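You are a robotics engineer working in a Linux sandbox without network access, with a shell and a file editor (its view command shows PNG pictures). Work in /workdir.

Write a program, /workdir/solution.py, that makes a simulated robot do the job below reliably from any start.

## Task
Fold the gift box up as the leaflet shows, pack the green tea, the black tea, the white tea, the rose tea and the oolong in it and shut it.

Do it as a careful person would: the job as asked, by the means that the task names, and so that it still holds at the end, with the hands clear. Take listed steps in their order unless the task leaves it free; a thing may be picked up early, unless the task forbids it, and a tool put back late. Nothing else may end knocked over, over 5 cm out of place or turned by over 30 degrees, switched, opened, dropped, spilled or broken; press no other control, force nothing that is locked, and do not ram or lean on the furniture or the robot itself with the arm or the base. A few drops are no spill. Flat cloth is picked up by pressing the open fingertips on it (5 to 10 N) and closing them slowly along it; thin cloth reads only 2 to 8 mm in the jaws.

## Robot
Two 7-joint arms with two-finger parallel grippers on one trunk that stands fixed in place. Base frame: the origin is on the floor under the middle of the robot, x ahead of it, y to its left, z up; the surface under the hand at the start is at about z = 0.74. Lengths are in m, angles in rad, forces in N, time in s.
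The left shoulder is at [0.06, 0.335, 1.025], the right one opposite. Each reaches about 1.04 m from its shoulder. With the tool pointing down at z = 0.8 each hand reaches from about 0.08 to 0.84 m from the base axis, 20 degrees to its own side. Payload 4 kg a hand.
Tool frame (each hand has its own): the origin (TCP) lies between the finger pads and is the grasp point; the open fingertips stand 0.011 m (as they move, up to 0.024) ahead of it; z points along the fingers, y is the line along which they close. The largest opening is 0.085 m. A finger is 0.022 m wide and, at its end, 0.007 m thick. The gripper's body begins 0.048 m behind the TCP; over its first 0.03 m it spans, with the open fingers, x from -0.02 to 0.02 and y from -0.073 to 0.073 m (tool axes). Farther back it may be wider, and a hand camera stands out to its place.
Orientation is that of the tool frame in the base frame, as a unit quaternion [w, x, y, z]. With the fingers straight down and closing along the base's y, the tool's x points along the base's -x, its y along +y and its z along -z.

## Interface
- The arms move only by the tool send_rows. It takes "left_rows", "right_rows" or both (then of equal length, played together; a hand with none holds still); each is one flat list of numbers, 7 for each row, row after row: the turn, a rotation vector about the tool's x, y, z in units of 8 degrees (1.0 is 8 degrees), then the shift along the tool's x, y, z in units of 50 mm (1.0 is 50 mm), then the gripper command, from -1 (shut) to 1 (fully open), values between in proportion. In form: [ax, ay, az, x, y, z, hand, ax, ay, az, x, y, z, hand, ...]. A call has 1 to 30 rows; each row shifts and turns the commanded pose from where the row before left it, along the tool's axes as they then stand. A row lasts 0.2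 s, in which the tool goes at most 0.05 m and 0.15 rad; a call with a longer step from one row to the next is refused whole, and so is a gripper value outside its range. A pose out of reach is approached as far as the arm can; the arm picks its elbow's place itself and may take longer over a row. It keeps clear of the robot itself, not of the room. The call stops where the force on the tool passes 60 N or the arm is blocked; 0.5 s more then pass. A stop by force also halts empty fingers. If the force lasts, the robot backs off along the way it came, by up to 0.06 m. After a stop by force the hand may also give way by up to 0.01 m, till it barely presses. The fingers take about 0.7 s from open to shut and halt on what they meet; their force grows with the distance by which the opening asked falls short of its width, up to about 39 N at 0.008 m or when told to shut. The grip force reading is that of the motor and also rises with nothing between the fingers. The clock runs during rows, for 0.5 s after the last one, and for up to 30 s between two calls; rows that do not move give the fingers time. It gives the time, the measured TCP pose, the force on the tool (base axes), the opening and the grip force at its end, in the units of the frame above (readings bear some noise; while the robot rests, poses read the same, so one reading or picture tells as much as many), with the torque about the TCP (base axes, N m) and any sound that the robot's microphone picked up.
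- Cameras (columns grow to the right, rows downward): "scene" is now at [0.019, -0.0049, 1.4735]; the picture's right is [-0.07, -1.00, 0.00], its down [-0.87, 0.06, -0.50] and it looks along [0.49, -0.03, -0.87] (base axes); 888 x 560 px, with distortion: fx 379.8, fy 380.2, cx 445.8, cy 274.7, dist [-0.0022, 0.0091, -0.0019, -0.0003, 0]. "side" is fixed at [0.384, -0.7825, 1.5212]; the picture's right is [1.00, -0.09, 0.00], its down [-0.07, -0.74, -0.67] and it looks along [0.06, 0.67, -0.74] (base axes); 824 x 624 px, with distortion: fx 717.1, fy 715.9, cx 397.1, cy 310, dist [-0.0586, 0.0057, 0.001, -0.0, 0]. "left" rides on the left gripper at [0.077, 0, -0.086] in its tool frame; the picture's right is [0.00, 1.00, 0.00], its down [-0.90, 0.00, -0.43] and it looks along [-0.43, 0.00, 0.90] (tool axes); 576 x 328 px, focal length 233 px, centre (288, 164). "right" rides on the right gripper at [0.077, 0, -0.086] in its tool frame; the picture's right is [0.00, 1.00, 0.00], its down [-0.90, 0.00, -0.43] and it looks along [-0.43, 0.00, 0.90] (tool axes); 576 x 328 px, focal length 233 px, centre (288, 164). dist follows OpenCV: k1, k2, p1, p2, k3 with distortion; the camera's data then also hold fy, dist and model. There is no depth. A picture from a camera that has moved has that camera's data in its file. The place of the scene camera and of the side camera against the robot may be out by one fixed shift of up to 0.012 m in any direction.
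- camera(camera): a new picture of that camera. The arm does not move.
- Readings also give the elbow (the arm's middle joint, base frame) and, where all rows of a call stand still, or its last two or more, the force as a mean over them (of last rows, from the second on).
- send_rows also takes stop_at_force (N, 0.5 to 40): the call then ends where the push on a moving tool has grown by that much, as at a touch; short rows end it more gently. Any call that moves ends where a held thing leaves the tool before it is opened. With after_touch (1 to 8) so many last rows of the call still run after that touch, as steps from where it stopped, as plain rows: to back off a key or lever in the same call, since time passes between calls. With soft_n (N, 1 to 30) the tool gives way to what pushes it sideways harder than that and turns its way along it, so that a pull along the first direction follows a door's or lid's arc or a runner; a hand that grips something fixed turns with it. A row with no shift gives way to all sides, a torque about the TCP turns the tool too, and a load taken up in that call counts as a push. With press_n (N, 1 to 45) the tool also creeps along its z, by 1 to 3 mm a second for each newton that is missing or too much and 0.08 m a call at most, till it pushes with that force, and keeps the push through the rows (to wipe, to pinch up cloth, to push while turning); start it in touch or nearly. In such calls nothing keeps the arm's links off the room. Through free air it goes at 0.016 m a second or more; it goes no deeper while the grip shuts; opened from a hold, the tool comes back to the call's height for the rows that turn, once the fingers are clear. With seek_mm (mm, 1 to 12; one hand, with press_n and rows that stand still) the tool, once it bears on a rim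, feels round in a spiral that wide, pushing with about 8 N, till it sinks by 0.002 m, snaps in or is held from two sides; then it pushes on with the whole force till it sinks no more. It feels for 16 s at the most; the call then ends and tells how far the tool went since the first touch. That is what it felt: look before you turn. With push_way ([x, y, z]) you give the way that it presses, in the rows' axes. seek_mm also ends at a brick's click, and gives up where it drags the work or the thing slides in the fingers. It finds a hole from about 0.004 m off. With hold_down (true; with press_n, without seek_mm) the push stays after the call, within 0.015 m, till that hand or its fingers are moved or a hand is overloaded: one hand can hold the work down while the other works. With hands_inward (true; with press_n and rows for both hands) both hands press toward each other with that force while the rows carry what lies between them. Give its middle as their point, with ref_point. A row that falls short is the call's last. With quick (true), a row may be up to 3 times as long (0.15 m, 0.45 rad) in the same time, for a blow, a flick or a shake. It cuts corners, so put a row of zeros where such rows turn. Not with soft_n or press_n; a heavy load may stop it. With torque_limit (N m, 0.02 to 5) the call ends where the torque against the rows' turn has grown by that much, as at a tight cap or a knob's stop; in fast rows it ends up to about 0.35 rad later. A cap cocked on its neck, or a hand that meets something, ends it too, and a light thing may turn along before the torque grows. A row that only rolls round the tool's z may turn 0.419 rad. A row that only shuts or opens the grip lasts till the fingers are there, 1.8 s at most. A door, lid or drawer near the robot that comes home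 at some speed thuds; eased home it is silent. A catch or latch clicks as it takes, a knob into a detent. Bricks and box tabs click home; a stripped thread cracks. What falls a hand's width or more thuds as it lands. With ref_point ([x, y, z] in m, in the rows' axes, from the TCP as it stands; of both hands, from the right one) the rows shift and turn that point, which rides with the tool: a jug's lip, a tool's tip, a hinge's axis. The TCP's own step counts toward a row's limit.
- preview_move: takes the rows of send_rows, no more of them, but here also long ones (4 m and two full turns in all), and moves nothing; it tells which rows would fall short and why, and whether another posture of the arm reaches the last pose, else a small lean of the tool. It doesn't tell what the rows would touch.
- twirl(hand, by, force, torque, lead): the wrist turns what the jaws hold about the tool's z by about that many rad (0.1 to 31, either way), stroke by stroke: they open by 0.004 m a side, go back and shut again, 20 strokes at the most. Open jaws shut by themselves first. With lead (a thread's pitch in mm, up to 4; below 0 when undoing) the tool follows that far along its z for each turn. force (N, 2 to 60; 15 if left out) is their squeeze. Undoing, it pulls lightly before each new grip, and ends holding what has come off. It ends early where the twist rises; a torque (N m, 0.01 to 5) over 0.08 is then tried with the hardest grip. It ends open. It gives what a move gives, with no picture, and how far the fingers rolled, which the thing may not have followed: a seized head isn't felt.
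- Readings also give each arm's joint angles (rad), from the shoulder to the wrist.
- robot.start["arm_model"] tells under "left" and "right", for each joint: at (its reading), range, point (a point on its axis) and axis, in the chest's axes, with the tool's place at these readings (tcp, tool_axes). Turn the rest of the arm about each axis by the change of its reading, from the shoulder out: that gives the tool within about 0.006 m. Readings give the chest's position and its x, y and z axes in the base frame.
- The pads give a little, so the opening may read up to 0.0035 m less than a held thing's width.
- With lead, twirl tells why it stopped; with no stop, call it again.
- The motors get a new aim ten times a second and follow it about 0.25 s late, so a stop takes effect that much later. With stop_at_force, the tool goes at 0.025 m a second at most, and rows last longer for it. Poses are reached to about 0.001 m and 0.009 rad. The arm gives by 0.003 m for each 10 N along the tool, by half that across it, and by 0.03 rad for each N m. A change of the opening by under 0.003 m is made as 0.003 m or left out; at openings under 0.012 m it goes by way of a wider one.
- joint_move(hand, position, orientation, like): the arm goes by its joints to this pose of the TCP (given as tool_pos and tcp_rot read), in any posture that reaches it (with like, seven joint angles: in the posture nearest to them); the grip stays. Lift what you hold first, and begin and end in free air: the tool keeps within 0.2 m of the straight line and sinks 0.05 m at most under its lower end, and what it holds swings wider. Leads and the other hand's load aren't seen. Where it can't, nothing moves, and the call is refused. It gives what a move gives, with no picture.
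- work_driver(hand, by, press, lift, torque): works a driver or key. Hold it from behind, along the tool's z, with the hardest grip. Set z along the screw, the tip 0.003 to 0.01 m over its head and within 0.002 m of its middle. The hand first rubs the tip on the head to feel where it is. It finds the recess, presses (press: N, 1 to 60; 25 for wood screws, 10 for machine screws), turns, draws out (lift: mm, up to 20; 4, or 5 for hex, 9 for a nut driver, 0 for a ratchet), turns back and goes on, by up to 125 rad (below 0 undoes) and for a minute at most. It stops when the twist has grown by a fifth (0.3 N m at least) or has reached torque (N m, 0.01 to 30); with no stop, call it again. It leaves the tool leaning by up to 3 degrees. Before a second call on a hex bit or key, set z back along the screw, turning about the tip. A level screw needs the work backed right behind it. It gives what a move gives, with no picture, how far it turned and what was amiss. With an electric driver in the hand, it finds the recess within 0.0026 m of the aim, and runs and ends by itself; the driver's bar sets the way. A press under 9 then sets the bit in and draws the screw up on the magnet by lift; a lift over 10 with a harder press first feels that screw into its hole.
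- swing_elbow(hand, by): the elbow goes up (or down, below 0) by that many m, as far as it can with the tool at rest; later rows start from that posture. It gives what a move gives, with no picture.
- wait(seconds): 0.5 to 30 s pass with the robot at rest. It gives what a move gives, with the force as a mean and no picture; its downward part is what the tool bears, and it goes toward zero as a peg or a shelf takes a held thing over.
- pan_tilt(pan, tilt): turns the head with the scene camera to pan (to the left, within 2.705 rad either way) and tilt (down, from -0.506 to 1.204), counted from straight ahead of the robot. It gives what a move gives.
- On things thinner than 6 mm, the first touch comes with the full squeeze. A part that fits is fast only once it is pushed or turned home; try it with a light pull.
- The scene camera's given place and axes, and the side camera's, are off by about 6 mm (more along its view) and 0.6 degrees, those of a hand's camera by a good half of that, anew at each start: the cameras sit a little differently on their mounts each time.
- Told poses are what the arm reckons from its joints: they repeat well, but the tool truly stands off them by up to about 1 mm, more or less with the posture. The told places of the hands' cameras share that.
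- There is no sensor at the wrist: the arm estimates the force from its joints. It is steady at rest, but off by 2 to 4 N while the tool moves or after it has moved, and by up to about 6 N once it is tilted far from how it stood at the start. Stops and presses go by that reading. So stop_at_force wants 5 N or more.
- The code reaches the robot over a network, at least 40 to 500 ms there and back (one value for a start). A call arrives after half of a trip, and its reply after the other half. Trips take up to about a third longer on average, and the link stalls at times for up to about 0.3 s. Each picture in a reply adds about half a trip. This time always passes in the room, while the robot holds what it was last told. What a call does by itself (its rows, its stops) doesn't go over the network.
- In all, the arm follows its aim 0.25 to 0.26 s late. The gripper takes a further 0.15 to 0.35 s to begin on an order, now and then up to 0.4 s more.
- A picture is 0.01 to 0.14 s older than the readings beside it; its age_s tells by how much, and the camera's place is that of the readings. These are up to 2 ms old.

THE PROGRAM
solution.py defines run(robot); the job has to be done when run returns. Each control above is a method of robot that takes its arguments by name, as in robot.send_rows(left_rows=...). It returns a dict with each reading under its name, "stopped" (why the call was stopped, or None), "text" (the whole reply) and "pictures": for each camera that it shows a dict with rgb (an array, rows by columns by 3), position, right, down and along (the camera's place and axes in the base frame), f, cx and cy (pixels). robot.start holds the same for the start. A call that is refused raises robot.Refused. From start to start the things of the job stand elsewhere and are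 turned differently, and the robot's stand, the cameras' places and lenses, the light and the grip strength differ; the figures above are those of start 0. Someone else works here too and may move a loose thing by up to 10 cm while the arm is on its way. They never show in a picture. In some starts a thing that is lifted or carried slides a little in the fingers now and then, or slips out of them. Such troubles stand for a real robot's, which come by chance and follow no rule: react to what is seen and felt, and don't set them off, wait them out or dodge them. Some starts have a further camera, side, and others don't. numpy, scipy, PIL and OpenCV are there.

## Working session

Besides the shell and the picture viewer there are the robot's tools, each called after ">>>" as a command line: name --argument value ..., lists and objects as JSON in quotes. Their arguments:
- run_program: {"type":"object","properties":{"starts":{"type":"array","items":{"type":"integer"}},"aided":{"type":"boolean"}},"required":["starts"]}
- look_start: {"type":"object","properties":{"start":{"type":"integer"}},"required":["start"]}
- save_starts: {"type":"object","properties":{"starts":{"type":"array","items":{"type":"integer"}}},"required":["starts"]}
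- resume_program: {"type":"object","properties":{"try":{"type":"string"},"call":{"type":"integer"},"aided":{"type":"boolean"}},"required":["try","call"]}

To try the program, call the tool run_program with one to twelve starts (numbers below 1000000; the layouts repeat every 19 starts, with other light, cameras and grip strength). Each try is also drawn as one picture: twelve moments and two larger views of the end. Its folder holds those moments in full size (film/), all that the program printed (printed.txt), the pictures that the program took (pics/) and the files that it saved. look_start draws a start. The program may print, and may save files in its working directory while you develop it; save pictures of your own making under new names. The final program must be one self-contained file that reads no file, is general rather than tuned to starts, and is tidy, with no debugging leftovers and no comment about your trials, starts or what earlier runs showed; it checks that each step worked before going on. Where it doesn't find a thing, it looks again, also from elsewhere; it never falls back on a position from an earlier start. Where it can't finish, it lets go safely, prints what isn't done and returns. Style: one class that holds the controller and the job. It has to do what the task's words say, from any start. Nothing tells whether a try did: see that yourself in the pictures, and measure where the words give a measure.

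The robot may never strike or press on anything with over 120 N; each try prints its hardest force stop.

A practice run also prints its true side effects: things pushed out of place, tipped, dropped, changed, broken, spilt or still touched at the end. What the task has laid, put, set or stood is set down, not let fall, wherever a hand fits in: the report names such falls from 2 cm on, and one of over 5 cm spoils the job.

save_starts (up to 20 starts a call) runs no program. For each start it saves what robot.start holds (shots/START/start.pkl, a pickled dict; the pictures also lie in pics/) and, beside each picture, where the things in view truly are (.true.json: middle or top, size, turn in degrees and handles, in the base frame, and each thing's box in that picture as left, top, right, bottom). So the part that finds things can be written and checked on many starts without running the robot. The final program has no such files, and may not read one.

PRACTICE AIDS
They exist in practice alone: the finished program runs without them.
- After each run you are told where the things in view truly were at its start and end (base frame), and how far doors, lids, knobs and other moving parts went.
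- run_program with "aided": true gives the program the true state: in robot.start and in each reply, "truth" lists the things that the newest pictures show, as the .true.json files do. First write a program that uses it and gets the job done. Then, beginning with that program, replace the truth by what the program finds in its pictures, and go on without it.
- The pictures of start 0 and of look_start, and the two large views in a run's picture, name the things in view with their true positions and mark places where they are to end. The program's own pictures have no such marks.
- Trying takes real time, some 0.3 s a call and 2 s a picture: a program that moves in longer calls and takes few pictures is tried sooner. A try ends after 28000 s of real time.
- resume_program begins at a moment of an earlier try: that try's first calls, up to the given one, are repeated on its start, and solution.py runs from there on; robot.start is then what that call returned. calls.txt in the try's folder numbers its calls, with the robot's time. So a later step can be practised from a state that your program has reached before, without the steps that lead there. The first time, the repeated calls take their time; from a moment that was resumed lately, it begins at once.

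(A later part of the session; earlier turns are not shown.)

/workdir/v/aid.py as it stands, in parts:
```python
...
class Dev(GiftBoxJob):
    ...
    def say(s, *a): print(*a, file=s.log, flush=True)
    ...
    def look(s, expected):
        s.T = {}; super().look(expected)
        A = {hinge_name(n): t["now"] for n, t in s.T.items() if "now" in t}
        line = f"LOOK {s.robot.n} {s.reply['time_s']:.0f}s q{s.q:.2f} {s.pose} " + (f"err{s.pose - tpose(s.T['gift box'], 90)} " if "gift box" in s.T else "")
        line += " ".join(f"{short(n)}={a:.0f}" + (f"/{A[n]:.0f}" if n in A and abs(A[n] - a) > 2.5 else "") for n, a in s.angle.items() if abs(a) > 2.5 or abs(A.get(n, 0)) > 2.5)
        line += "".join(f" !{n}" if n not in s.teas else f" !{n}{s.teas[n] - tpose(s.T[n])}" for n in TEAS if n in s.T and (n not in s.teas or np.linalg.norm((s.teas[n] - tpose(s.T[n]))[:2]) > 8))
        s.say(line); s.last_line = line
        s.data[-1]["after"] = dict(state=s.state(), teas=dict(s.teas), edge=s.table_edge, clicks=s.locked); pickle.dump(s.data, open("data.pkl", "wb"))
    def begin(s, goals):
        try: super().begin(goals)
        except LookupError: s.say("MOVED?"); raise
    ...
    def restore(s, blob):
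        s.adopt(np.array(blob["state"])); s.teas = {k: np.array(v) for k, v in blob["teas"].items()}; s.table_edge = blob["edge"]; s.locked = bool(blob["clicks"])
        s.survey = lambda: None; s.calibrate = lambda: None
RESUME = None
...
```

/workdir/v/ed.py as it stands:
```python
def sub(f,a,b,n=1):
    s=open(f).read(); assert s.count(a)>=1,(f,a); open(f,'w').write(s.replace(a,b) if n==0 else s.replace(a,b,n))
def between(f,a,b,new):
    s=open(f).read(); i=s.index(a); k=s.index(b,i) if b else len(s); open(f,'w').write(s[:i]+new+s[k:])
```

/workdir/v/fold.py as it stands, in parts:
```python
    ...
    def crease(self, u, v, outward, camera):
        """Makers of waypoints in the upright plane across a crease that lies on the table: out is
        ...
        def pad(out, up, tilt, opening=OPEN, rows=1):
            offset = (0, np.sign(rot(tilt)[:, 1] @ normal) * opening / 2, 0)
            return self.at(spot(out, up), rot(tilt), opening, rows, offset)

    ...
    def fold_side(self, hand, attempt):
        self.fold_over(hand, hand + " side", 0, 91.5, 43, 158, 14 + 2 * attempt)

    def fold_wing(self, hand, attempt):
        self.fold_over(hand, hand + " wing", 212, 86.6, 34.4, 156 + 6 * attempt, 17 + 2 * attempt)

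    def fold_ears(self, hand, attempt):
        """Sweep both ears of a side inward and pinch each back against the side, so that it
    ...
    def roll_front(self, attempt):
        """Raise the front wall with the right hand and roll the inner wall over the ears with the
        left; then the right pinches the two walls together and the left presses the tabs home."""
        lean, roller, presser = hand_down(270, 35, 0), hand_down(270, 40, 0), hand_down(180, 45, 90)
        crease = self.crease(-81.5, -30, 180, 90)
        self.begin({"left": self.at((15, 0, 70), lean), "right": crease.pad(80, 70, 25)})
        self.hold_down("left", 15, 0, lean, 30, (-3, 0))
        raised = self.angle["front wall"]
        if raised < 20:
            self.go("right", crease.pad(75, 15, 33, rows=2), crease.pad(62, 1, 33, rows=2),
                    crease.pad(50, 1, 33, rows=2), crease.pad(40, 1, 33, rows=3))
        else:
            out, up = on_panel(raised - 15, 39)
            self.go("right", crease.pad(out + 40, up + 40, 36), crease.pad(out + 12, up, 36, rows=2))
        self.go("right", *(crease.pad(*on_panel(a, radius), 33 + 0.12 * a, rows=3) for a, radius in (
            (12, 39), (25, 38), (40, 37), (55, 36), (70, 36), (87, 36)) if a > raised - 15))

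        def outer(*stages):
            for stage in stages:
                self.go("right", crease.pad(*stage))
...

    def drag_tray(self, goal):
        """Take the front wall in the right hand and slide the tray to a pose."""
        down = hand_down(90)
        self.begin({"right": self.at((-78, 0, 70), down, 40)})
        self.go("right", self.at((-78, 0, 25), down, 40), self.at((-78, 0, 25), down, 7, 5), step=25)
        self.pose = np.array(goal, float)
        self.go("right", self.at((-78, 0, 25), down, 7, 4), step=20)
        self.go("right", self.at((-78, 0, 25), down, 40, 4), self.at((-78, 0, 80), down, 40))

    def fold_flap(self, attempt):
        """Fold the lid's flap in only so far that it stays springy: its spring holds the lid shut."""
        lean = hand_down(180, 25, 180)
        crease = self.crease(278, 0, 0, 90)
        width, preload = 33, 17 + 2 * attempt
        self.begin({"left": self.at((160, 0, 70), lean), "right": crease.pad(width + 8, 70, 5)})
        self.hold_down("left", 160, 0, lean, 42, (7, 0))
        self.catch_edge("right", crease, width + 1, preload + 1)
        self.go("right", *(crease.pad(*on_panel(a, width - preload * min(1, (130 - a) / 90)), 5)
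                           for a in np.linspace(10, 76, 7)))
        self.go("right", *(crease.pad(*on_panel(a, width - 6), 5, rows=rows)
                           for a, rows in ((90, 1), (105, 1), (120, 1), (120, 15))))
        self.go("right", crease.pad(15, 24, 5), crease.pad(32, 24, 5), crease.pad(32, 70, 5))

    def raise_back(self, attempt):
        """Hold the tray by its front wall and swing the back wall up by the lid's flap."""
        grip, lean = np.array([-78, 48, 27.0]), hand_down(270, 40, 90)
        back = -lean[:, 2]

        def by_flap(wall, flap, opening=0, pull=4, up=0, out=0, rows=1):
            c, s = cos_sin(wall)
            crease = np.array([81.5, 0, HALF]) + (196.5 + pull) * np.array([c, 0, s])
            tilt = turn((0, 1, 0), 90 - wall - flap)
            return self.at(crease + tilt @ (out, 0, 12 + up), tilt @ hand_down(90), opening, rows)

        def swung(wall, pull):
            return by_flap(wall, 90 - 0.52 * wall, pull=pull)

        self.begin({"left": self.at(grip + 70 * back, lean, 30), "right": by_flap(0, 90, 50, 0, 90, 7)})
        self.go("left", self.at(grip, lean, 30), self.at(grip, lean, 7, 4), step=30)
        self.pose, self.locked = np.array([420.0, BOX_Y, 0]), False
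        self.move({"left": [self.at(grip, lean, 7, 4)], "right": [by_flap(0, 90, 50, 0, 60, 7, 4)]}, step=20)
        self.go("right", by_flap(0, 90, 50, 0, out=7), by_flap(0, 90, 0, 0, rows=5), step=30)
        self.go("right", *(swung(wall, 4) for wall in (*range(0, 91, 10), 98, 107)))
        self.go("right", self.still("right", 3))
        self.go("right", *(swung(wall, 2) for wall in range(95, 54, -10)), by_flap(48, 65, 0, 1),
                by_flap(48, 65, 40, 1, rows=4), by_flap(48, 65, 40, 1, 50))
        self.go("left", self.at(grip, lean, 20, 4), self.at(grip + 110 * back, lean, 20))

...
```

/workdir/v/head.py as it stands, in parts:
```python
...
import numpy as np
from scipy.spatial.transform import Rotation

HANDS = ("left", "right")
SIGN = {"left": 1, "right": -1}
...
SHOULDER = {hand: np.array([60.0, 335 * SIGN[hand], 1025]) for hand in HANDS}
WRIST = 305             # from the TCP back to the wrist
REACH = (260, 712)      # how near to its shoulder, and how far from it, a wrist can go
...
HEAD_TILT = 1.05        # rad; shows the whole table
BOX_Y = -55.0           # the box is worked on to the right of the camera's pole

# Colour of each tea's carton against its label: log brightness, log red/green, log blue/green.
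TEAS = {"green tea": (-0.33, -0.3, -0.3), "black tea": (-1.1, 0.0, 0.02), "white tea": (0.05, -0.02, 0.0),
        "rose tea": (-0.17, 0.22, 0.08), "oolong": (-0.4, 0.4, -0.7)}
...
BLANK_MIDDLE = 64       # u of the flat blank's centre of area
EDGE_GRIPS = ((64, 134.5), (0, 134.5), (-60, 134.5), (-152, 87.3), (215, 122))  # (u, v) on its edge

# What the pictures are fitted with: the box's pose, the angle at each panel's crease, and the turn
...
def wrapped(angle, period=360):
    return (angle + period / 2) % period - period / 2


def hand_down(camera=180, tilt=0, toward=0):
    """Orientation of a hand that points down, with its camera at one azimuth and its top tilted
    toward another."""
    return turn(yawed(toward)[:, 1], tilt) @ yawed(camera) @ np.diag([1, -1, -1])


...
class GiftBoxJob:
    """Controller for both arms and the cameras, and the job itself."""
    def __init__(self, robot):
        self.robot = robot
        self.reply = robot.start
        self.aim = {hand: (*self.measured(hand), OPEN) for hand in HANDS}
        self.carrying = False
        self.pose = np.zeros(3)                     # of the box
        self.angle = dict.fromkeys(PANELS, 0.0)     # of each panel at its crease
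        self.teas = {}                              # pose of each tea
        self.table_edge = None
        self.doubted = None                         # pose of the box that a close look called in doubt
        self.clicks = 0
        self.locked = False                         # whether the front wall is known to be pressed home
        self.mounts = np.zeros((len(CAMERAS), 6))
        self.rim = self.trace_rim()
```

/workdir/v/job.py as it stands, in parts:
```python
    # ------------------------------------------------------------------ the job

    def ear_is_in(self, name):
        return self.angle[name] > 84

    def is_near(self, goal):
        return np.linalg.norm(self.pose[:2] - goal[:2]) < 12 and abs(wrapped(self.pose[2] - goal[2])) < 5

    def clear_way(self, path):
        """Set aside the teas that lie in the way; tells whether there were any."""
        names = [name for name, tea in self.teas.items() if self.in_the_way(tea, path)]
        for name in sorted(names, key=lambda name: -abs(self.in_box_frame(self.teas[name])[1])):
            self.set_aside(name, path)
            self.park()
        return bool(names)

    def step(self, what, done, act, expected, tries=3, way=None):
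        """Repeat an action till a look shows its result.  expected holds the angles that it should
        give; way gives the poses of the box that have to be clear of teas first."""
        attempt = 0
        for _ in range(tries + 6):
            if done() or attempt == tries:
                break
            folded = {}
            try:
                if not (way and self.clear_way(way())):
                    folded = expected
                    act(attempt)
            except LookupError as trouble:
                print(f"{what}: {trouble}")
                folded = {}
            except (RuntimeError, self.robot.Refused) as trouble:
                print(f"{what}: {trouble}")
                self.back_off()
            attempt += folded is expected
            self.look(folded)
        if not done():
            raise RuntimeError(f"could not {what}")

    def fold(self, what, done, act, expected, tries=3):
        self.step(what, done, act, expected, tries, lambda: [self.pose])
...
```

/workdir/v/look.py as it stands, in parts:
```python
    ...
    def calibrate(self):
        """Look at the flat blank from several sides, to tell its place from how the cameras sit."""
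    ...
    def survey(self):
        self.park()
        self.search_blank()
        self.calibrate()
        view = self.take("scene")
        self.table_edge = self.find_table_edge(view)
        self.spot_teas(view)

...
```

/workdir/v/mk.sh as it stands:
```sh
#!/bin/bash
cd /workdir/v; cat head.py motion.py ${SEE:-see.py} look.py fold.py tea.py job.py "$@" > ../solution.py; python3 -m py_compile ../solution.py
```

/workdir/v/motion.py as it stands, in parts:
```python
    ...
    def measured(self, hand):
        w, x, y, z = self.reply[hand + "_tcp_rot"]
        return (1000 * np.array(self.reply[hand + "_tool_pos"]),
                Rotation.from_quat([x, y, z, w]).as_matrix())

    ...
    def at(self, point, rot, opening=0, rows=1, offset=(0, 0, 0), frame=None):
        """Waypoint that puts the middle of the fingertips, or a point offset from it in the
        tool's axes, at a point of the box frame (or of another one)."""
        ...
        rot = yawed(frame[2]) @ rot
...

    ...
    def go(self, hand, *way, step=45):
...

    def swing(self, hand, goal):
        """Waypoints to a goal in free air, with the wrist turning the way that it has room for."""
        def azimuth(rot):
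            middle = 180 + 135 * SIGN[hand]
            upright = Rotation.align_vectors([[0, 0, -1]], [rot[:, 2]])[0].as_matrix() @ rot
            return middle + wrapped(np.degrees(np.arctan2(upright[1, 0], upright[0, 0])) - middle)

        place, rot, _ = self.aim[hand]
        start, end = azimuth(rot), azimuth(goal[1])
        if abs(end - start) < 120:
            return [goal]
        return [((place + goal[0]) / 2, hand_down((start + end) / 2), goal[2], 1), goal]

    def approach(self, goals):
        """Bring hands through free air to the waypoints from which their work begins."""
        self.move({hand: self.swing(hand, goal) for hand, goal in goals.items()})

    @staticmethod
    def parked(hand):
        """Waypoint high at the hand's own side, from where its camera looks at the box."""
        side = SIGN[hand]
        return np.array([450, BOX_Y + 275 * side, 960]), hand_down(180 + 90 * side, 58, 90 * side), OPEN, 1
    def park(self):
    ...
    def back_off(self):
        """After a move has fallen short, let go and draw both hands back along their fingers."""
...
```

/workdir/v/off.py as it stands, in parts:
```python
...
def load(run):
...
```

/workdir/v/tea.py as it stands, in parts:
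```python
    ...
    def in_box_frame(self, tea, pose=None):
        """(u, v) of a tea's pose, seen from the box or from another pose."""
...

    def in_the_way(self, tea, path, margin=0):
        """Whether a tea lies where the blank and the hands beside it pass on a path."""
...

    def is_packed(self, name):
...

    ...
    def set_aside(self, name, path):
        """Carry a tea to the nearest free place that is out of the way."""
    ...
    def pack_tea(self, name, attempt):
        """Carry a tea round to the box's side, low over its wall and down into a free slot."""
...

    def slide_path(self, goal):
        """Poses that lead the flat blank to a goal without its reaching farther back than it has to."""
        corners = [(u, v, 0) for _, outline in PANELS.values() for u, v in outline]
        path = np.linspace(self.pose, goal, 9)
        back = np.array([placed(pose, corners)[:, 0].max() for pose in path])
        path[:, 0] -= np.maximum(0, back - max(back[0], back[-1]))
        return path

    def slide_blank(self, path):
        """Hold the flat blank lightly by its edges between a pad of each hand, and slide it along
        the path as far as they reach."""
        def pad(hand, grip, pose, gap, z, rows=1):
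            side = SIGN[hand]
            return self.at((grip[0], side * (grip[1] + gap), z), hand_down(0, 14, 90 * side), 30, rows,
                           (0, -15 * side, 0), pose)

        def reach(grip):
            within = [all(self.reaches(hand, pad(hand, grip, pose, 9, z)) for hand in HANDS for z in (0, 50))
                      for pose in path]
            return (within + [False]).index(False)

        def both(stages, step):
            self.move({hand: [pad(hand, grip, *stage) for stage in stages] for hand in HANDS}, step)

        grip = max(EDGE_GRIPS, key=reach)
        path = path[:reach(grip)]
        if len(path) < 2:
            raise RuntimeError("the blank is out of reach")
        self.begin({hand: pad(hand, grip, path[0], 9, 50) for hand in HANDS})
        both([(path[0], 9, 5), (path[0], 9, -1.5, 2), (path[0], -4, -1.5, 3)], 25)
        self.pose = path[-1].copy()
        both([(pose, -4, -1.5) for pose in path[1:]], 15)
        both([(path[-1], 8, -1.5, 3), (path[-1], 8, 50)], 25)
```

View /tmp/m.png

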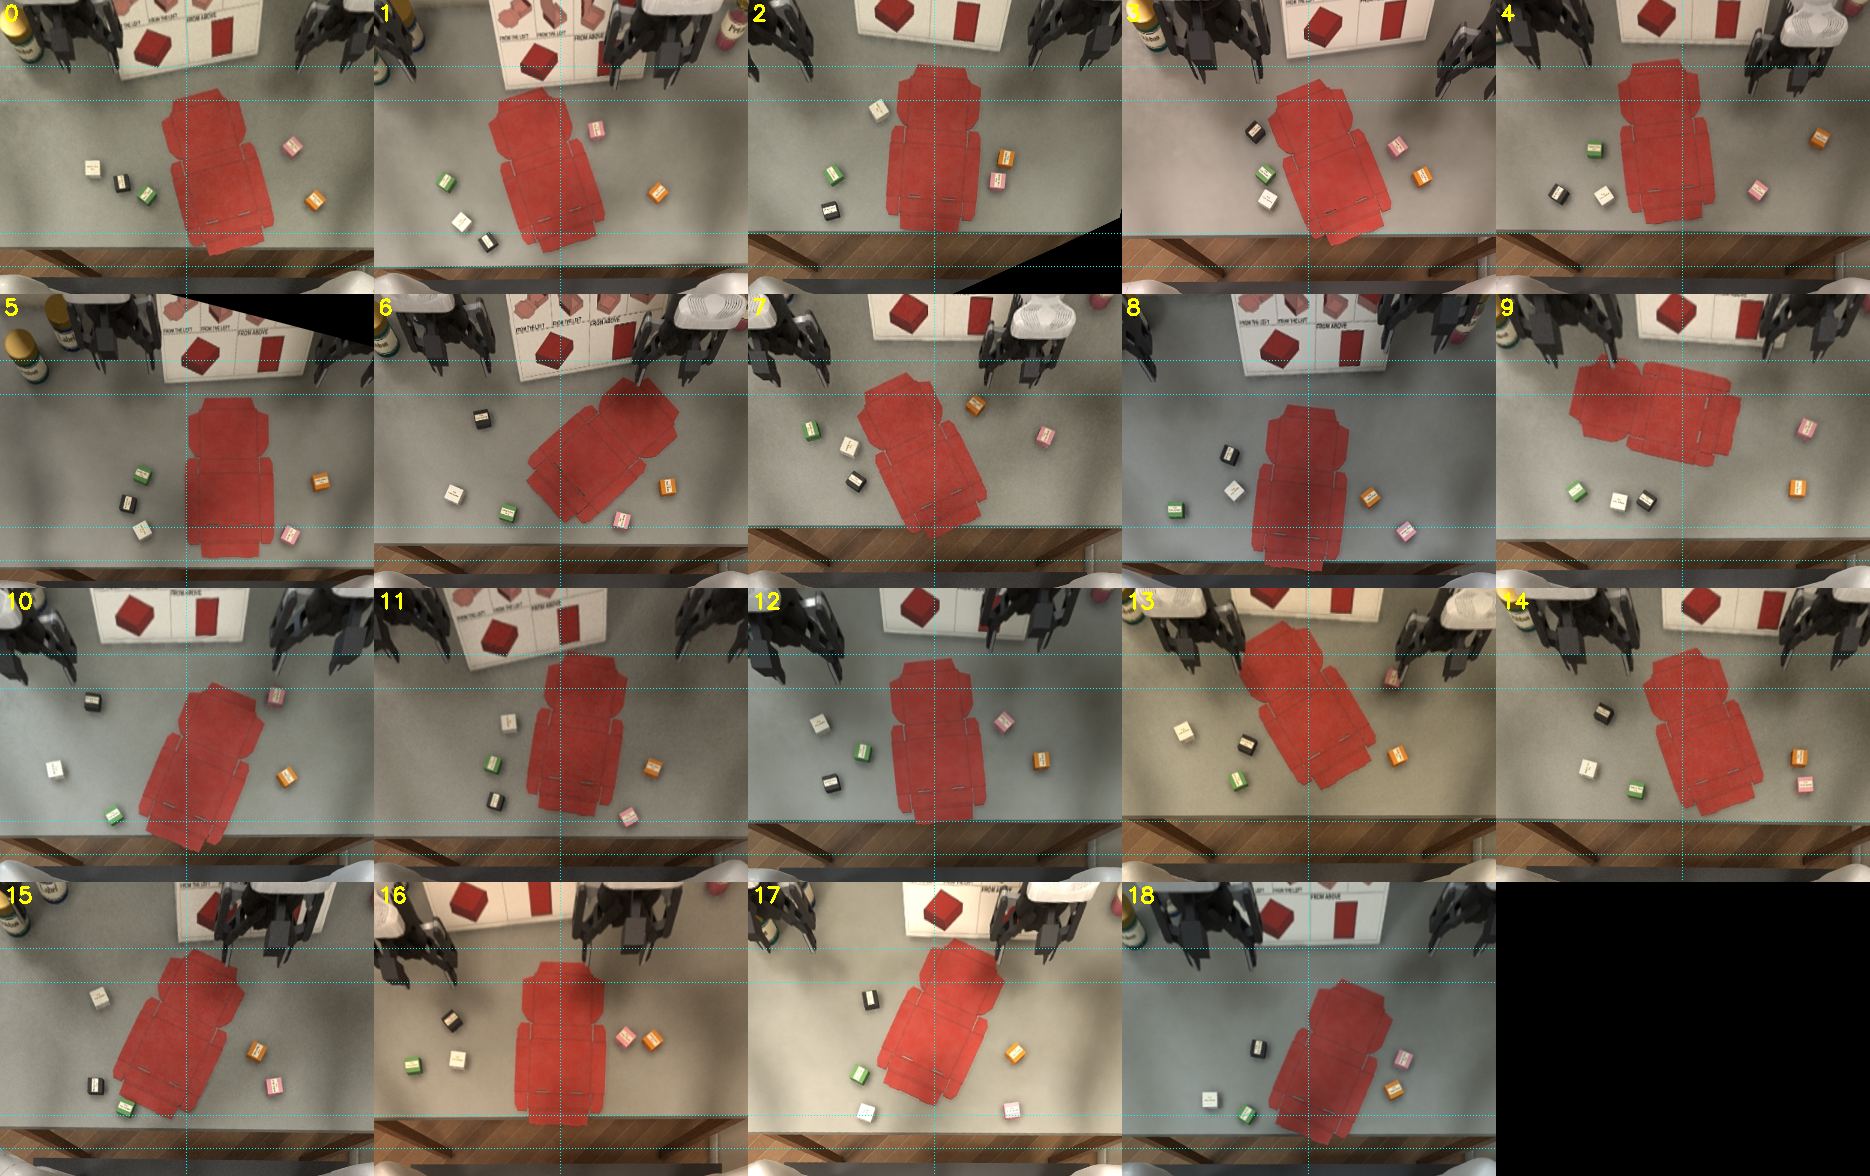

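```bash
cd /workdir/v; cat ed.py; cat > /tmp/e.py <<'E'
import sys; sys.path.insert(0,'/workdir/v')
from ed import *
sub('head.py','from scipy.spatial.transform import Rotation','from scipy.spatial.transform import Rotation, Slerp')
sub('head.py','''BOX_Y = -55.0           # the box is worked on to the right of the camera's pole
''','''BOX_Y = -55.0           # the box is worked on to the right of the camera's pole
FLAP_X = 370.0          # from here the right hand reaches the far edge of the lid's flap
PACK_X = 420.0          # here both hands have room to pack the box and to shut it
''')
sub('head.py','''        self.angle = dict''','''        self.place = np.array([0, BOX_Y, 0])        # where the step in hand needs the box
        self.angle = dict''')
between('motion.py','    def swing(self','    def approach(self','''    def swing(self, hand, goal):
        """Waypoints to a goal in free air: the wrist turns the way that it has room for, and passes
        in front of its shoulder."""
        def azimuth(rot):
            middle = 180 + 135 * SIGN[hand]
            upright = Rotation.align_vectors([[0, 0, -1]], [rot[:, 2]])[0].as_matrix() @ rot
            return middle + wrapped(np.degrees(np.arctan2(upright[1, 0], upright[0, 0])) - middle)

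        place, rot, _ = self.aim[hand]
        start, end = azimuth(rot), azimuth(goal[1])
        rots = [rot, goal[1]] if abs(end - start) < 120 else [rot, hand_down((start + end) / 2), goal[1]]
        turns = Slerp(np.linspace(0, 1, len(rots)), Rotation.from_matrix(rots))
        way = []
        for part in (0.25, 0.5, 0.75):
            spot, rot = place + part * (goal[0] - place), turns(part).as_matrix()
            while np.linalg.norm(spot - WRIST * rot[:, 2] - SHOULDER[hand]) < REACH[0] + 10:
                spot[0] += 5
            way.append((spot, rot, goal[2], 1))
        return way + [goal]

''')
sub('fold.py','''"right": crease.pad(80, 70, 25)})''','''"right": crease.pad(92, 70, 25)})''')
sub('fold.py','''            self.go("right", crease.pad(75, 15, 33, rows=2), crease.pad(62, 1, 33, rows=2),
                    crease.pad(50, 1, 33, rows=2), crease.pad(40, 1, 33, rows=3))
''','''            self.go("right", crease.pad(86, 35, 33, rows=2), crease.pad(68, 14, 33, rows=2),
                    crease.pad(56, 4, 33, rows=2), crease.pad(50, 1, 33, rows=2), crease.pad(40, 1, 33, rows=3))
            if np.linalg.norm(self.measured("right")[0] - self.aim["right"][0]) > 16:
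                raise RuntimeError("the finger does not get under the front wall")
''')
sub('fold.py','''        self.pose, self.locked = np.array([420.0, BOX_Y, 0]), False
''','''        self.place[0] = PACK_X
        self.pose, self.locked = self.place.copy(), False
''')
between('fold.py','    def drag_tray(self','    def fold_flap','''    def drag_tray(self):
        """Take the front wall in the right hand and slide the tray to its place."""
        down = hand_down(90)
        self.begin({"right": self.at((-78, 0, 70), down, 40)})
        self.go("right", self.at((-78, 0, 25), down, 40), self.at((-78, 0, 25), down, 7, 5), step=25)
        self.pose, self.locked = self.place.copy(), False
        self.go("right", self.at((-78, 0, 25), down, 7, 4), step=20)
        self.go("right", self.at((-78, 0, 25), down, 40, 4), self.at((-78, 0, 80), down, 40))

''')
sub('tea.py','''    def slide_path(self, goal):
        """Poses that lead the flat blank to a goal without its reaching farther back than it has to."""''','''    def slide_path(self):
        """Poses that lead the blank to its place without its reaching farther back than it has to."""''')
sub('tea.py','np.linspace(self.pose, goal, 9)','np.linspace(self.pose, self.place, 9)')
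sub('tea.py','''        grip = max(EDGE_GRIPS, key=reach)
''','''        grip = max(EDGE_GRIPS, key=reach) if max(self.angle.values()) < 8 else WING_GRIP
''')
sub('head.py','''EDGE_GRIPS = ((64, 134.5), (0, 134.5), (-60, 134.5), (-152, 87.3), (215, 122))  # (u, v) on its edge
''','''WING_GRIP = (215, 122)  # (u, v) on the blank's edge; the wings stay flat the longest
EDGE_GRIPS = ((64, 134.5), (0, 134.5), (-60, 134.5), (-152, 87.3), WING_GRIP)
''')
open('/workdir/v/job.py','w').write('''    # ------------------------------------------------------------------ the job

    def ear_is_in(self, name):
        return self.angle[name] > 84

    def is_in_place(self):
        return (np.abs(self.pose - self.place) < (16, 9, 5)).all()

    def is_shut(self):
        return self.angle["back wall"] + self.angle["lid"] > 176

    def clear_way(self, path):
        """Set aside the teas that are in the way of the folding; tells whether there were any."""
        if self.angle["back wall"] > 30:
            return False
        names = [name for name, tea in self.teas.items() if self.in_the_way(tea, path)]
        for name in sorted(names, key=lambda name: -abs(self.in_box_frame(self.teas[name])[1])):
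            self.set_aside(name, path)
            self.park()
        return bool(names)

    def put_in_place(self, attempt):
        path = self.slide_path()
        if self.clear_way(path):
            return
        if self.angle["front wall"] > 80:
            self.drag_tray()
        else:
            self.slide_blank(path)

    def step(self, what, done, act, expected, tries=3):
        """Repeat an action till a look shows its result, with the box in its place and no tea in
        the way; expected holds the angles that the action should give."""
        attempt = 0
        for _ in range(tries + 7):
            if done() or attempt == tries:
                break
            folded = {}
            try:
                if not self.is_in_place():
                    self.put_in_place(attempt)
                elif not self.clear_way([self.pose]):
                    folded = expected
                    act(attempt)
            except LookupError as trouble:
                print(f"{what}: {trouble}")
                folded = {}
            except (RuntimeError, self.robot.Refused) as trouble:
                print(f"{what}: {trouble}")
                self.back_off()
            attempt += folded is expected
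            self.look(folded)
        if not done():
            raise RuntimeError(f"could not {what}")

    def lay_out(self):
        """Find the things, and slide the blank to where both hands reach all its panels."""
        self.survey()
        self.place[0] = np.clip(self.table_edge + 162, 412, 470)
        self.step("slide the blank into place", self.is_in_place, self.put_in_place, {})
        self.calibrate()

    def fold_tray(self):
        angle = self.angle
        for hand in ("right", "left"):
            self.step(f"fold the {hand} side up", lambda: angle[hand + " side"] > 72,
                      lambda attempt: self.fold_side(hand, attempt),
                      {hand + " side": 88, hand + " front ear": -20, hand + " back ear": -20})
        for hand in HANDS:
            ears = (hand + " front ear", hand + " back ear")
            self.step(f"fold the {hand} ears in", lambda: all(map(self.ear_is_in, ears)),
                      lambda attempt: self.fold_ears(hand, attempt), dict.fromkeys((hand + " side", *ears), 90))
        front = ("front wall", "wall top", "inner wall")
        self.step("bend the inner wall", lambda: angle["wall top"] + angle["inner wall"] > 45, self.crease_front,
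                  dict(zip(front, (0, 25, 35))))
        self.step("roll the inner wall over", lambda: angle["front wall"] > 80, self.roll_front,
                  dict.fromkeys(front, 90))
        angle.update({"wall top": 90, "inner wall": 90})
        self.step("lock the front wall", lambda: self.locked, self.lock_front, {})

    def fold_lid(self):
        angle = self.angle
        for hand in ("right", "left"):
            self.step(f"fold the {hand} wing in", lambda: angle[hand + " wing"] > 80,
                      lambda attempt: self.fold_wing(hand, attempt), {hand + " wing": 87})
        self.place[0] = FLAP_X
        self.step("fold the flap in", lambda: angle["flap"] > 48, self.fold_flap, {"flap": 60}, 4)
        self.step("raise the back wall", lambda: angle["back wall"] > 30, self.raise_back,
                  {"back wall": 41, "lid": 6, "flap": 60})
        self.place[0] = PACK_X
        self.step("press the front wall home", lambda: self.locked, self.lock_front, {})

    def pack(self):
        for name in TEAS:
            self.step(f"pack the {name}", lambda: self.is_packed(name),
                      lambda attempt: self.pack_tea(name, attempt), {}, 5)

    def shut(self):
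        self.step("shut the lid", self.is_shut, self.shut_lid, {"back wall": 88, "lid": 92, "flap": 90}, 1)

    def run(self):
        stages = {"laying the blank out": self.lay_out, "folding the tray": self.fold_tray,
                  "folding the lid": self.fold_lid, "packing the teas": self.pack, "shutting the box": self.shut}
        for index, stage in enumerate(stages.values()):
            try:
                stage()
            except (RuntimeError, self.robot.Refused) as trouble:
                print(f"Stopped: {trouble}. Not done: {', '.join(list(stages)[index:])}.")
                self.back_off()
                return
        print("The box is folded, packed and shut.")


def run(robot):
    GiftBoxJob(robot).run()
''')
sub('aid.py','''        s.survey = lambda: None; s.calibrate = lambda: None''','''        s.lay_out = lambda: None; s.place[0] = np.clip(s.table_edge + 162, 412, 470)''')
sub('aid.py','''        s.say(line); s.last_line = line''','''        s.say(line); s.last_line = line
        s.say("JOINTS", *(np.round(s.reply[h + "_joint angles"], 1).tolist() for h in HANDS)) if "left_joint angles" in s.reply else None''')
E
python3 /tmp/e.py && ./mk.sh aid.py && python3 -c "
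import pickle; print(pickle.load(open('/workdir/shots/0/start.pkl','rb')).keys())"
```

```text
def sub(f,a,b,n=1):
    s=open(f).read(); assert s.count(a)>=1,(f,a); open(f,'w').write(s.replace(a,b) if n==0 else s.replace(a,b,n))
def between(f,a,b,new):
    s=open(f).read(); i=s.index(a); k=s.index(b,i) if b else len(s); open(f,'w').write(s[:i]+new+s[k:])
dict_keys(['stopped', 'text', 'time_s', 'left_tool_pos', 'left_tcp_rot', 'left_force', 'left_ft_torque', 'left_grip_width', 'left_grip_force', 'left_joint angles', 'left_elbow', 'right_tool_pos', 'right_tcp_rot', 'right_force', 'right_ft_torque', 'right_grip_width', 'right_grip_force', 'right_joint angles', 'right_elbow', 'chest position', 'chest axes', 'head pan, tilt', 'pictures', 'arm_model'])
```

>>> run_program --starts '[9,13,1,12]' --aided true

```text
start 9: the program ran to its end; ended at 813 s after 407 calls; force stops 0; side effects: none; picture: runs/073_start9/film.png
truly, at the start (base frame, m): gift box middle [0.619, 0.017, 0.741], turned -13.0 degrees; green tea middle [0.39, 0.313, 0.748], turned 127.0 degrees; gift box inside top [0.619, 0.019, 0.743], turned -13.0 degrees; black tea middle [0.362, 0.109, 0.748], turned 55.0 degrees; white tea middle [0.357, 0.188, 0.748], turned 77.0 degrees; rose tea middle [0.565, -0.356, 0.748], turned 156.0 degrees; oolong middle [0.394, -0.329, 0.748], turned -4.0 degrees; gift box inner wall middle [0.585, -0.131, 0.741], turned to 0.0 degrees (shut 90.0, open 0.0); gift box wall top middle [0.59, -0.108, 0.741], turned to -0.0 degrees (shut 90.0, open 0.0); gift box left front ear middle [0.485, -0.06, 0.741], turned to -0.0 degrees (shut 90.0, open 0.0); gift box front wall middle [0.596, -0.083, 0.741], turned to -0.0 degrees (shut 90.0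, open 0.0); gift box right front ear middle [0.705, -0.111, 0.741], turned to -0.0 degrees (shut 90.0, open 0.0); gift box left back ear middle [0.532, 0.143, 0.741], turned to 0.0 degrees (shut 90.0, open 0.0); gift box left side middle [0.509, 0.043, 0.741], turned to 0.0 degrees (shut 90.0, open 0.0); gift box left lid wing middle [0.564, 0.239, 0.741], turned to 0.0 degrees (shut 90.0, open 0.0); gift box right side middle [0.729, -0.008, 0.741], turned to 0.0 degrees (shut 90.0, open 0.0)
truly, at the end (base frame, m): gift box middle [0.422, -0.053, 0.741], turned -89.0 degrees; green tea middle [0.46, 0.004, 0.751], turned 91.0 degrees; gift box inside top [0.424, -0.053, 0.743], turned -89.0 degrees; black tea middle [0.397, 0.0, 0.751], turned 91.0 degrees; white tea middle [0.429, -0.052, 0.751], turned 91.0 degrees; rose tea middle [0.461, -0.105, 0.751], turned -179.0 degrees; oolong middle [0.397, -0.106, 0.751], turned 0.0 degrees; gift box wall top middle [0.344, -0.054, 0.785], turned to 89.5 degrees (shut 90.0, open 0.0); gift box lid flap middle [0.352, -0.053, 0.769], turned to 86.9 degrees (shut 90.0, open 0.0); gift box front wall middle [0.34, -0.054, 0.763], turned to 89.3 degrees (shut 90.0, open 0.0); gift box inner wall middle [0.347, -0.053, 0.763], turned to 89.5 degrees (shut 90.0, open 0.0); gift box right front ear middle [0.344, -0.118, 0.763], turned to 89.5 degrees (shut 90.0, open 0.0); gift box left front ear middle [0.343, 0.011, 0.763], turned to 89.5 degrees (shut 90.0, open 0.0); gift box lid middle [0.429, -0.053, 0.785], turned to 92.4 degrees (shut 90.0, open 0.0); gift box right lid wing middle [0.427, -0.14, 0.769], turned to 87.8 degrees (shut 90.0, open 0.0); gift box left lid wing middle [0.426, 0.035, 0.769], turned to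 88.0 degrees (shut 90.0, open 0.0)
truly, parts that move: gift box inner wall turns from 90 (shut) to 0 (open) degrees: 0 at the start, -0.1 to 103.7 on the way, 89.5 at the end; gift box wall top turns from 90 (shut) to 0 (open) degrees: -0 at the start, -0.1 to 98 on the way, 89.5 at the end; gift box left front ear turns from 90 (shut) to 0 (open) degrees: -0 at the start, -50.3 to 168.9 on the way, 89.5 at the end; gift box front wall turns from 90 (shut) to 0 (open) degrees: -0 at the start, -0 to 90.7 on the way, 89.3 at the end; gift box right front ear turns from 90 (shut) to 0 (open) degrees: -0 at the start, -50 to 169.3 on the way, 89.5 at the end; gift box left back ear turns from 90 (shut) to 0 (open) degrees: 0 at the start, -50.3 to 164 on the way, 89.3 at the end; gift box left side turns from 90 (shut) to 0 (open) degrees: 0 at the start, -0.1 to 152.3 on the way, 89.8 at the end; gift box left lid wing turns from 90 (shut) to 0 (open) degrees: 0 at the start, 0 to 153.8 on the way, 88 at the end
The box is folded, packed and shut.
LOOK 405 805s q0.76 [423.9 -54.4   0.8] err[ 1.9 -1.4 -0.2] A=88 B=90 C=90 D=88 E=91 F=90 ls=91 lfe=94/90 lbe=96/89 lw=88 rs=88 rfe=96/90 rbe=95/89 rw=86 !white tea[-13.  -2. -91.] !rose tea[ 45.  33. 269.]
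{'lw': 88, 'ls': 90, 'rw': 88, 'rs': 90, 'lbe': 89, 'rbe': 89, 'lfe': 90, 'rfe': 90, 'E': 92, 'B': 90, 'F': 87, 'A': 89, 'C': 90}

start 13: the program ran to its end; ended at 380 s after 180 calls; force stops 0; side effects: none; picture: runs/073_start13/film.png
truly, at the start (base frame, m): gift box middle [0.57, -0.022, 0.741], turned -59.0 degrees; green tea middle [0.402, 0.208, 0.748], turned 24.0 degrees; gift box inside top [0.572, -0.021, 0.743], turned -59.0 degrees; black tea middle [0.506, 0.18, 0.748], turned -114.0 degrees; white tea middle [0.541, 0.363, 0.748], turned 116.0 degrees; rose tea middle [0.693, -0.244, 0.748], turned 160.0 degrees; oolong middle [0.472, -0.256, 0.748], turned -156.0 degrees; gift box right front ear middle [0.537, -0.172, 0.741], turned to -0.0 degrees (shut 90.0, open 0.0); gift box left back ear middle [0.601, 0.128, 0.741], turned to 0.0 degrees (shut 90.0, open 0.0); gift box left side middle [0.513, 0.076, 0.741], turned to 0.0 degrees (shut 90.0, open 0.0); gift box inner wall middle [0.439, -0.099, 0.741], turned to 0.0 degrees (shut 90.0, open 0.0); gift box wall top middle [0.46, -0.087, 0.741], turned to -0.0 degrees (shut 90.0, open 0.0); gift box front wall middle [0.482, -0.074, 0.741], turned to -0.0 degrees (shut 90.0, open 0.0); gift box right side middle [0.628, -0.119, 0.741], turned to 0.0 degrees (shut 90.0, open 0.0); gift box left lid wing middle [0.693, 0.171, 0.741], turned to 0.0 degrees (shut 90.0, open 0.0); gift box left front ear middle [0.422, 0.022, 0.741], turned to -0.0 degrees (shut 90.0, open 0.0)
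truly, at the end (base frame, m): gift box middle [0.484, -0.05, 0.742], turned -89.0 degrees; green tea middle [0.402, 0.208, 0.748], turned 24.0 degrees; gift box inside top [0.485, -0.05, 0.743], turned -89.0 degrees; black tea middle [0.506, 0.18, 0.748], turned -114.0 degrees; white tea middle [0.541, 0.363, 0.748], turned 116.0 degrees; rose tea middle [0.587, -0.304, 0.748], turned 160.0 degrees; oolong middle [0.468, -0.33, 0.748], turned -156.0 degrees; gift box left side middle [0.481, 0.044, 0.763], turned to 85.4 degrees (shut 90.0, open 0.0); gift box left back ear middle [0.559, 0.021, 0.765], turned to 92.9 degrees (shut 90.0, open 0.0); gift box inner wall middle [0.383, -0.052, 0.801], turned to 15.7 degrees (shut 90.0, open 0.0); gift box left front ear middle [0.407, 0.015, 0.765], turned to 96.5 degrees (shut 90.0, open 0.0); gift box right back ear middle [0.562, -0.117, 0.765], turned to 93.4 degrees (shut 90.0, open 0.0); gift box right side middle [0.486, -0.143, 0.763], turned to 84.8 degrees (shut 90.0, open 0.0); gift box back wall middle [0.587, -0.047, 0.741], turned to -0.0 degrees (shut 90.0, open 0.0); gift box wall top middle [0.375, -0.052, 0.778], turned to 44.7 degrees (shut 90.0, open 0.0); gift box front wall middle [0.388, -0.052, 0.758], turned to 50.7 degrees (shut 90.0, open 0.0)
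truly, parts that move: gift box right front ear turns from 90 (shut) to 0 (open) degrees: -0 at the start, -36.6 to 165.1 on the way, 94.2 at the end; gift box left back ear turns from 90 (shut) to 0 (open) degrees: 0 at the start, -42.7 to 163.8 on the way, 92.9 at the end; gift box left side turns from 90 (shut) to 0 (open) degrees: 0 at the start, 0 to 150.3 on the way, 85.4 at the end; gift box inner wall turns from 90 (shut) to 0 (open) degrees: 0 at the start, -0.5 to 35.2 on the way, 15.7 at the end; gift box wall top turns from 90 (shut) to 0 (open) degrees: -0 at the start, -0 to 88 on the way, 44.7 at the end; gift box front wall turns from 90 (shut) to 0 (open) degrees: -0 at the start, -0 to 90.2 on the way, 50.7 at the end; gift box right side turns from 90 (shut) to 0 (open) degrees: 0 at the start, 0 to 148.8 on the way, 84.8 at the end; gift box left lid wing turns from 90 (shut) to 0 (open) degrees: 0 at the start, 0 to 0 on the way, 0 at the end
roll the inner wall over: a pose is out of reach
Stopped: a pose is out of reach. Not done: folding the tray, folding the lid, packing the teas, shutting the box.
LOOK 161 336s q0.88 [466.4 -50.7   0.2] err[ 0.4 -1.7  0.2] B=25 C=38/16 ls=85 lfe=96 lbe=91 rs=83 rfe=97/94 rbe=92 !white tea[-6. -6. 19.]

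start 1: the program ran to its end; ended at 714 s after 367 calls; force stops 0; side effects: none; picture: runs/073_start1/film.png
truly, at the start (base frame, m): gift box middle [0.433, 0.034, 0.741], turned -72.0 degrees; green tea middle [0.457, 0.355, 0.748], turned 146.0 degrees; gift box inside top [0.435, 0.034, 0.743], turned -72.0 degrees; black tea middle [0.274, 0.229, 0.748], turned 35.0 degrees; white tea middle [0.334, 0.307, 0.748], turned 138.0 degrees; rose tea middle [0.608, -0.102, 0.748], turned 11.0 degrees; oolong middle [0.417, -0.286, 0.748], turned 135.0 degrees; gift box right side middle [0.467, -0.074, 0.741], turned to 0.0 degrees (shut 90.0, open 0.0); gift box right front ear middle [0.367, -0.106, 0.741], turned to -0.0 degrees (shut 90.0, open 0.0); gift box left back ear middle [0.496, 0.172, 0.741], turned to 0.0 degrees (shut 90.0, open 0.0); gift box right back ear middle [0.565, -0.043, 0.741], turned to 0.0 degrees (shut 90.0, open 0.0); gift box front wall middle [0.335, 0.002, 0.741], turned to -0.0 degrees (shut 90.0, open 0.0); gift box left side middle [0.398, 0.141, 0.741], turned to 0.0 degrees (shut 90.0, open 0.0); gift box wall top middle [0.311, -0.005, 0.741], turned to -0.0 degrees (shut 90.0, open 0.0); gift box left lid wing middle [0.596, 0.194, 0.741], turned to 0.0 degrees (shut 90.0, open 0.0); gift box inner wall middle [0.288, -0.013, 0.741], turned to 0.0 degrees (shut 90.0, open 0.0)
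truly, at the end (base frame, m): gift box middle [0.42, -0.055, 0.741], turned -90.0 degrees; green tea middle [0.457, -0.001, 0.751], turned -180.0 degrees; gift box inside top [0.421, -0.055, 0.743], turned -90.0 degrees; black tea middle [0.394, 0.0, 0.751], turned 1.0 degrees; white tea middle [0.426, -0.054, 0.751], turned -179.0 degrees; rose tea middle [0.458, -0.108, 0.751], turned 1.0 degrees; oolong middle [0.394, -0.109, 0.751], turned 180.0 degrees; gift box wall top middle [0.341, -0.056, 0.785], turned to 84.6 degrees (shut 90.0, open 0.0); gift box lid flap middle [0.349, -0.055, 0.768], turned to 86.8 degrees (shut 90.0, open 0.0); gift box front wall middle [0.338, -0.056, 0.763], turned to 89.3 degrees (shut 90.0, open 0.0); gift box inner wall middle [0.345, -0.056, 0.764], turned to 94.4 degrees (shut 90.0, open 0.0); gift box left front ear middle [0.341, 0.009, 0.763], turned to 89.5 degrees (shut 90.0, open 0.0); gift box right front ear middle [0.342, -0.12, 0.763], turned to 89.5 degrees (shut 90.0, open 0.0); gift box lid middle [0.427, -0.055, 0.785], turned to 92.6 degrees (shut 90.0, open 0.0); gift box left lid wing middle [0.423, 0.033, 0.769], turned to 87.9 degrees (shut 90.0, open 0.0); gift box right lid wing middle [0.424, -0.142, 0.769], turned to 88.8 degrees (shut 90.0, open 0.0)
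truly, parts that move: gift box right side turns from 90 (shut) to 0 (open) degrees: 0 at the start, 0 to 154.4 on the way, 89 at the end; gift box right front ear turns from 90 (shut) to 0 (open) degrees: -0 at the start, -57.8 to 170.5 on the way, 89.5 at the end; gift box left back ear turns from 90 (shut) to 0 (open) degrees: 0 at the start, -34.5 to 163.6 on the way, 89.3 at the end; gift box right back ear turns from 90 (shut) to 0 (open) degrees: 0 at the start, -57.7 to 164.7 on the way, 89.3 at the end; gift box front wall turns from 90 (shut) to 0 (open) degrees: -0 at the start, -0.1 to 90.6 on the way, 89.3 at the end; gift box left side turns from 90 (shut) to 0 (open) degrees: 0 at the start, 0 to 148.3 on the way, 89 at the end; gift box wall top turns from 90 (shut) to 0 (open) degrees: -0 at the start, -0 to 85.5 on the way, 84.6 at the end; gift box left lid wing turns from 90 (shut) to 0 (open) degrees: 0 at the start, 0 to 153.5 on the way, 87.9 at the end
The box is folded, packed and shut.
LOOK 365 706s q0.82 [421.  -54.6   0.3] err[1.  0.4 0.3] A=87 B=90 C=90 D=88 E=92 F=129 ls=87 lfe=94/90 lbe=96/89 lw=87 rs=88 rfe=96/90 rbe=95/89 rw=88 !white tea[-12.   0. 179.] !rose tea[43. 69. 89.]
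{'rw': 89, 'lw': 88, 'rs': 89, 'ls': 89, 'lbe': 89, 'rbe': 89, 'rfe': 90, 'lfe': 90, 'E': 93, 'B': 85, 'F': 87, 'A': 89, 'C': 94}

start 12: the program ran to its end; ended at 680 s after 432 calls; force stops 0; side effects: none; picture: runs/073_start12/film.png
truly, at the start (base frame, m): gift box middle [0.471, -0.014, 0.741], turned -84.0 degrees; green tea middle [0.501, 0.21, 0.748], turned 168.0 degrees; gift box inside top [0.473, -0.014, 0.743], turned -84.0 degrees; black tea middle [0.411, 0.303, 0.748], turned -75.0 degrees; white tea middle [0.583, 0.335, 0.748], turned 116.0 degrees; rose tea middle [0.588, -0.208, 0.748], turned -134.0 degrees; oolong middle [0.475, -0.318, 0.748], turned -174.0 degrees; gift box right side middle [0.482, -0.126, 0.741], turned to 0.0 degrees (shut 90.0, open 0.0); gift box right back ear middle [0.584, -0.116, 0.741], turned to 0.0 degrees (shut 90.0, open 0.0); gift box right front ear middle [0.378, -0.137, 0.741], turned to -0.0 degrees (shut 90.0, open 0.0); gift box back wall middle [0.574, -0.004, 0.741], turned to -0.0 degrees (shut 90.0, open 0.0); gift box right lid wing middle [0.685, -0.097, 0.741], turned to 0.0 degrees (shut 90.0, open 0.0); gift box front wall middle [0.368, -0.024, 0.741], turned to -0.0 degrees (shut 90.0, open 0.0); gift box left side middle [0.46, 0.099, 0.741], turned to 0.0 degrees (shut 90.0, open 0.0); gift box wall top middle [0.344, -0.027, 0.741], turned to -0.0 degrees (shut 90.0, open 0.0); gift box lid middle [0.671, 0.006, 0.741], turned to 0.0 degrees (shut 90.0, open 0.0)
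truly, at the end (base frame, m): gift box middle [0.42, -0.055, 0.741], turned -90.0 degrees; green tea middle [0.457, -0.002, 0.751], turned -180.0 degrees; gift box inside top [0.421, -0.055, 0.743], turned -90.0 degrees; black tea middle [0.393, -0.002, 0.751], turned -90.0 degrees; white tea middle [0.583, 0.335, 0.748], turned 116.0 degrees; rose tea middle [0.588, -0.27, 0.748], turned -134.0 degrees; oolong middle [0.475, -0.318, 0.748], turned -174.0 degrees; gift box left lid wing middle [0.575, 0.032, 0.84], turned to 89.0 degrees (shut 90.0, open 0.0); gift box right lid wing middle [0.575, -0.142, 0.84], turned to 90.0 degrees (shut 90.0, open 0.0); gift box left side middle [0.42, 0.037, 0.763], turned to 89.1 degrees (shut 90.0, open 0.0); gift box right side middle [0.42, -0.147, 0.763], turned to 89.1 degrees (shut 90.0, open 0.0); gift box left back ear middle [0.498, 0.012, 0.763], turned to 90.4 degrees (shut 90.0, open 0.0); gift box right back ear middle [0.497, -0.123, 0.763], turned to 92.4 degrees (shut 90.0, open 0.0); gift box left front ear middle [0.341, 0.01, 0.763], turned to 89.5 degrees (shut 90.0, open 0.0); gift box right front ear middle [0.341, -0.12, 0.763], turned to 89.5 degrees (shut 90.0, open 0.0); gift box lid flap middle [0.632, -0.055, 0.9], turned to 57.8 degrees (shut 90.0, open 0.0)
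truly, parts that move: gift box right side turns from 90 (shut) to 0 (open) degrees: 0 at the start, -0.1 to 153.5 on the way, 89.1 at the end; gift box right back ear turns from 90 (shut) to 0 (open) degrees: 0 at the start, -54.3 to 163.8 on the way, 92.4 at the end; gift box right front ear turns from 90 (shut) to 0 (open) degrees: -0 at the start, -54.4 to 164.2 on the way, 89.5 at the end; gift box back wall turns from 90 (shut) to 0 (open) degrees: -0 at the start, -0.1 to 41.8 on the way, 41.8 at the end; gift box right lid wing turns from 90 (shut) to 0 (open) degrees: 0 at the start, 0 to 157.4 on the way, 90 at the end; gift box front wall turns from 90 (shut) to 0 (open) degrees: -0 at the start, -0 to 90.7 on the way, 89.3 at the end; gift box left side turns from 90 (shut) to 0 (open) degrees: 0 at the start, -0.1 to 148.3 on the way, 89.1 at the end; gift box wall top turns from 90 (shut) to 0 (open) degrees: -0 at the start, -0.1 to 98.3 on the way, 89.3 at the end
pack the white tea: the white tea is no longer there
pack the white tea: the white tea is no longer there
pack the white tea: the white tea is no longer there
pack the white tea: the white tea is no longer there
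pack the white tea: the white tea is no longer there
pack the white tea: the white tea is no longer there
pack the white tea: the white tea is no longer there
pack the white tea: the white tea is no longer there
pack the white tea: the white tea is no longer there
pack the white tea: the white tea is no longer there
pack the white tea: the white tea is no longer there
pack the white tea: the white tea is no longer there
Stopped: could not pack the white tea. Not done: packing the teas, shutting the box.
LOOK 430 674s q0.89 [421.6 -55.2  -0.1] err[ 1.6 -0.2 -0.1] A=88 B=90 C=90 D=42 E=6 F=59 ls=88 lfe=96/90 lbe=90 lw=89 rs=88 rfe=92 rbe=91 rw=88 !white tea
```

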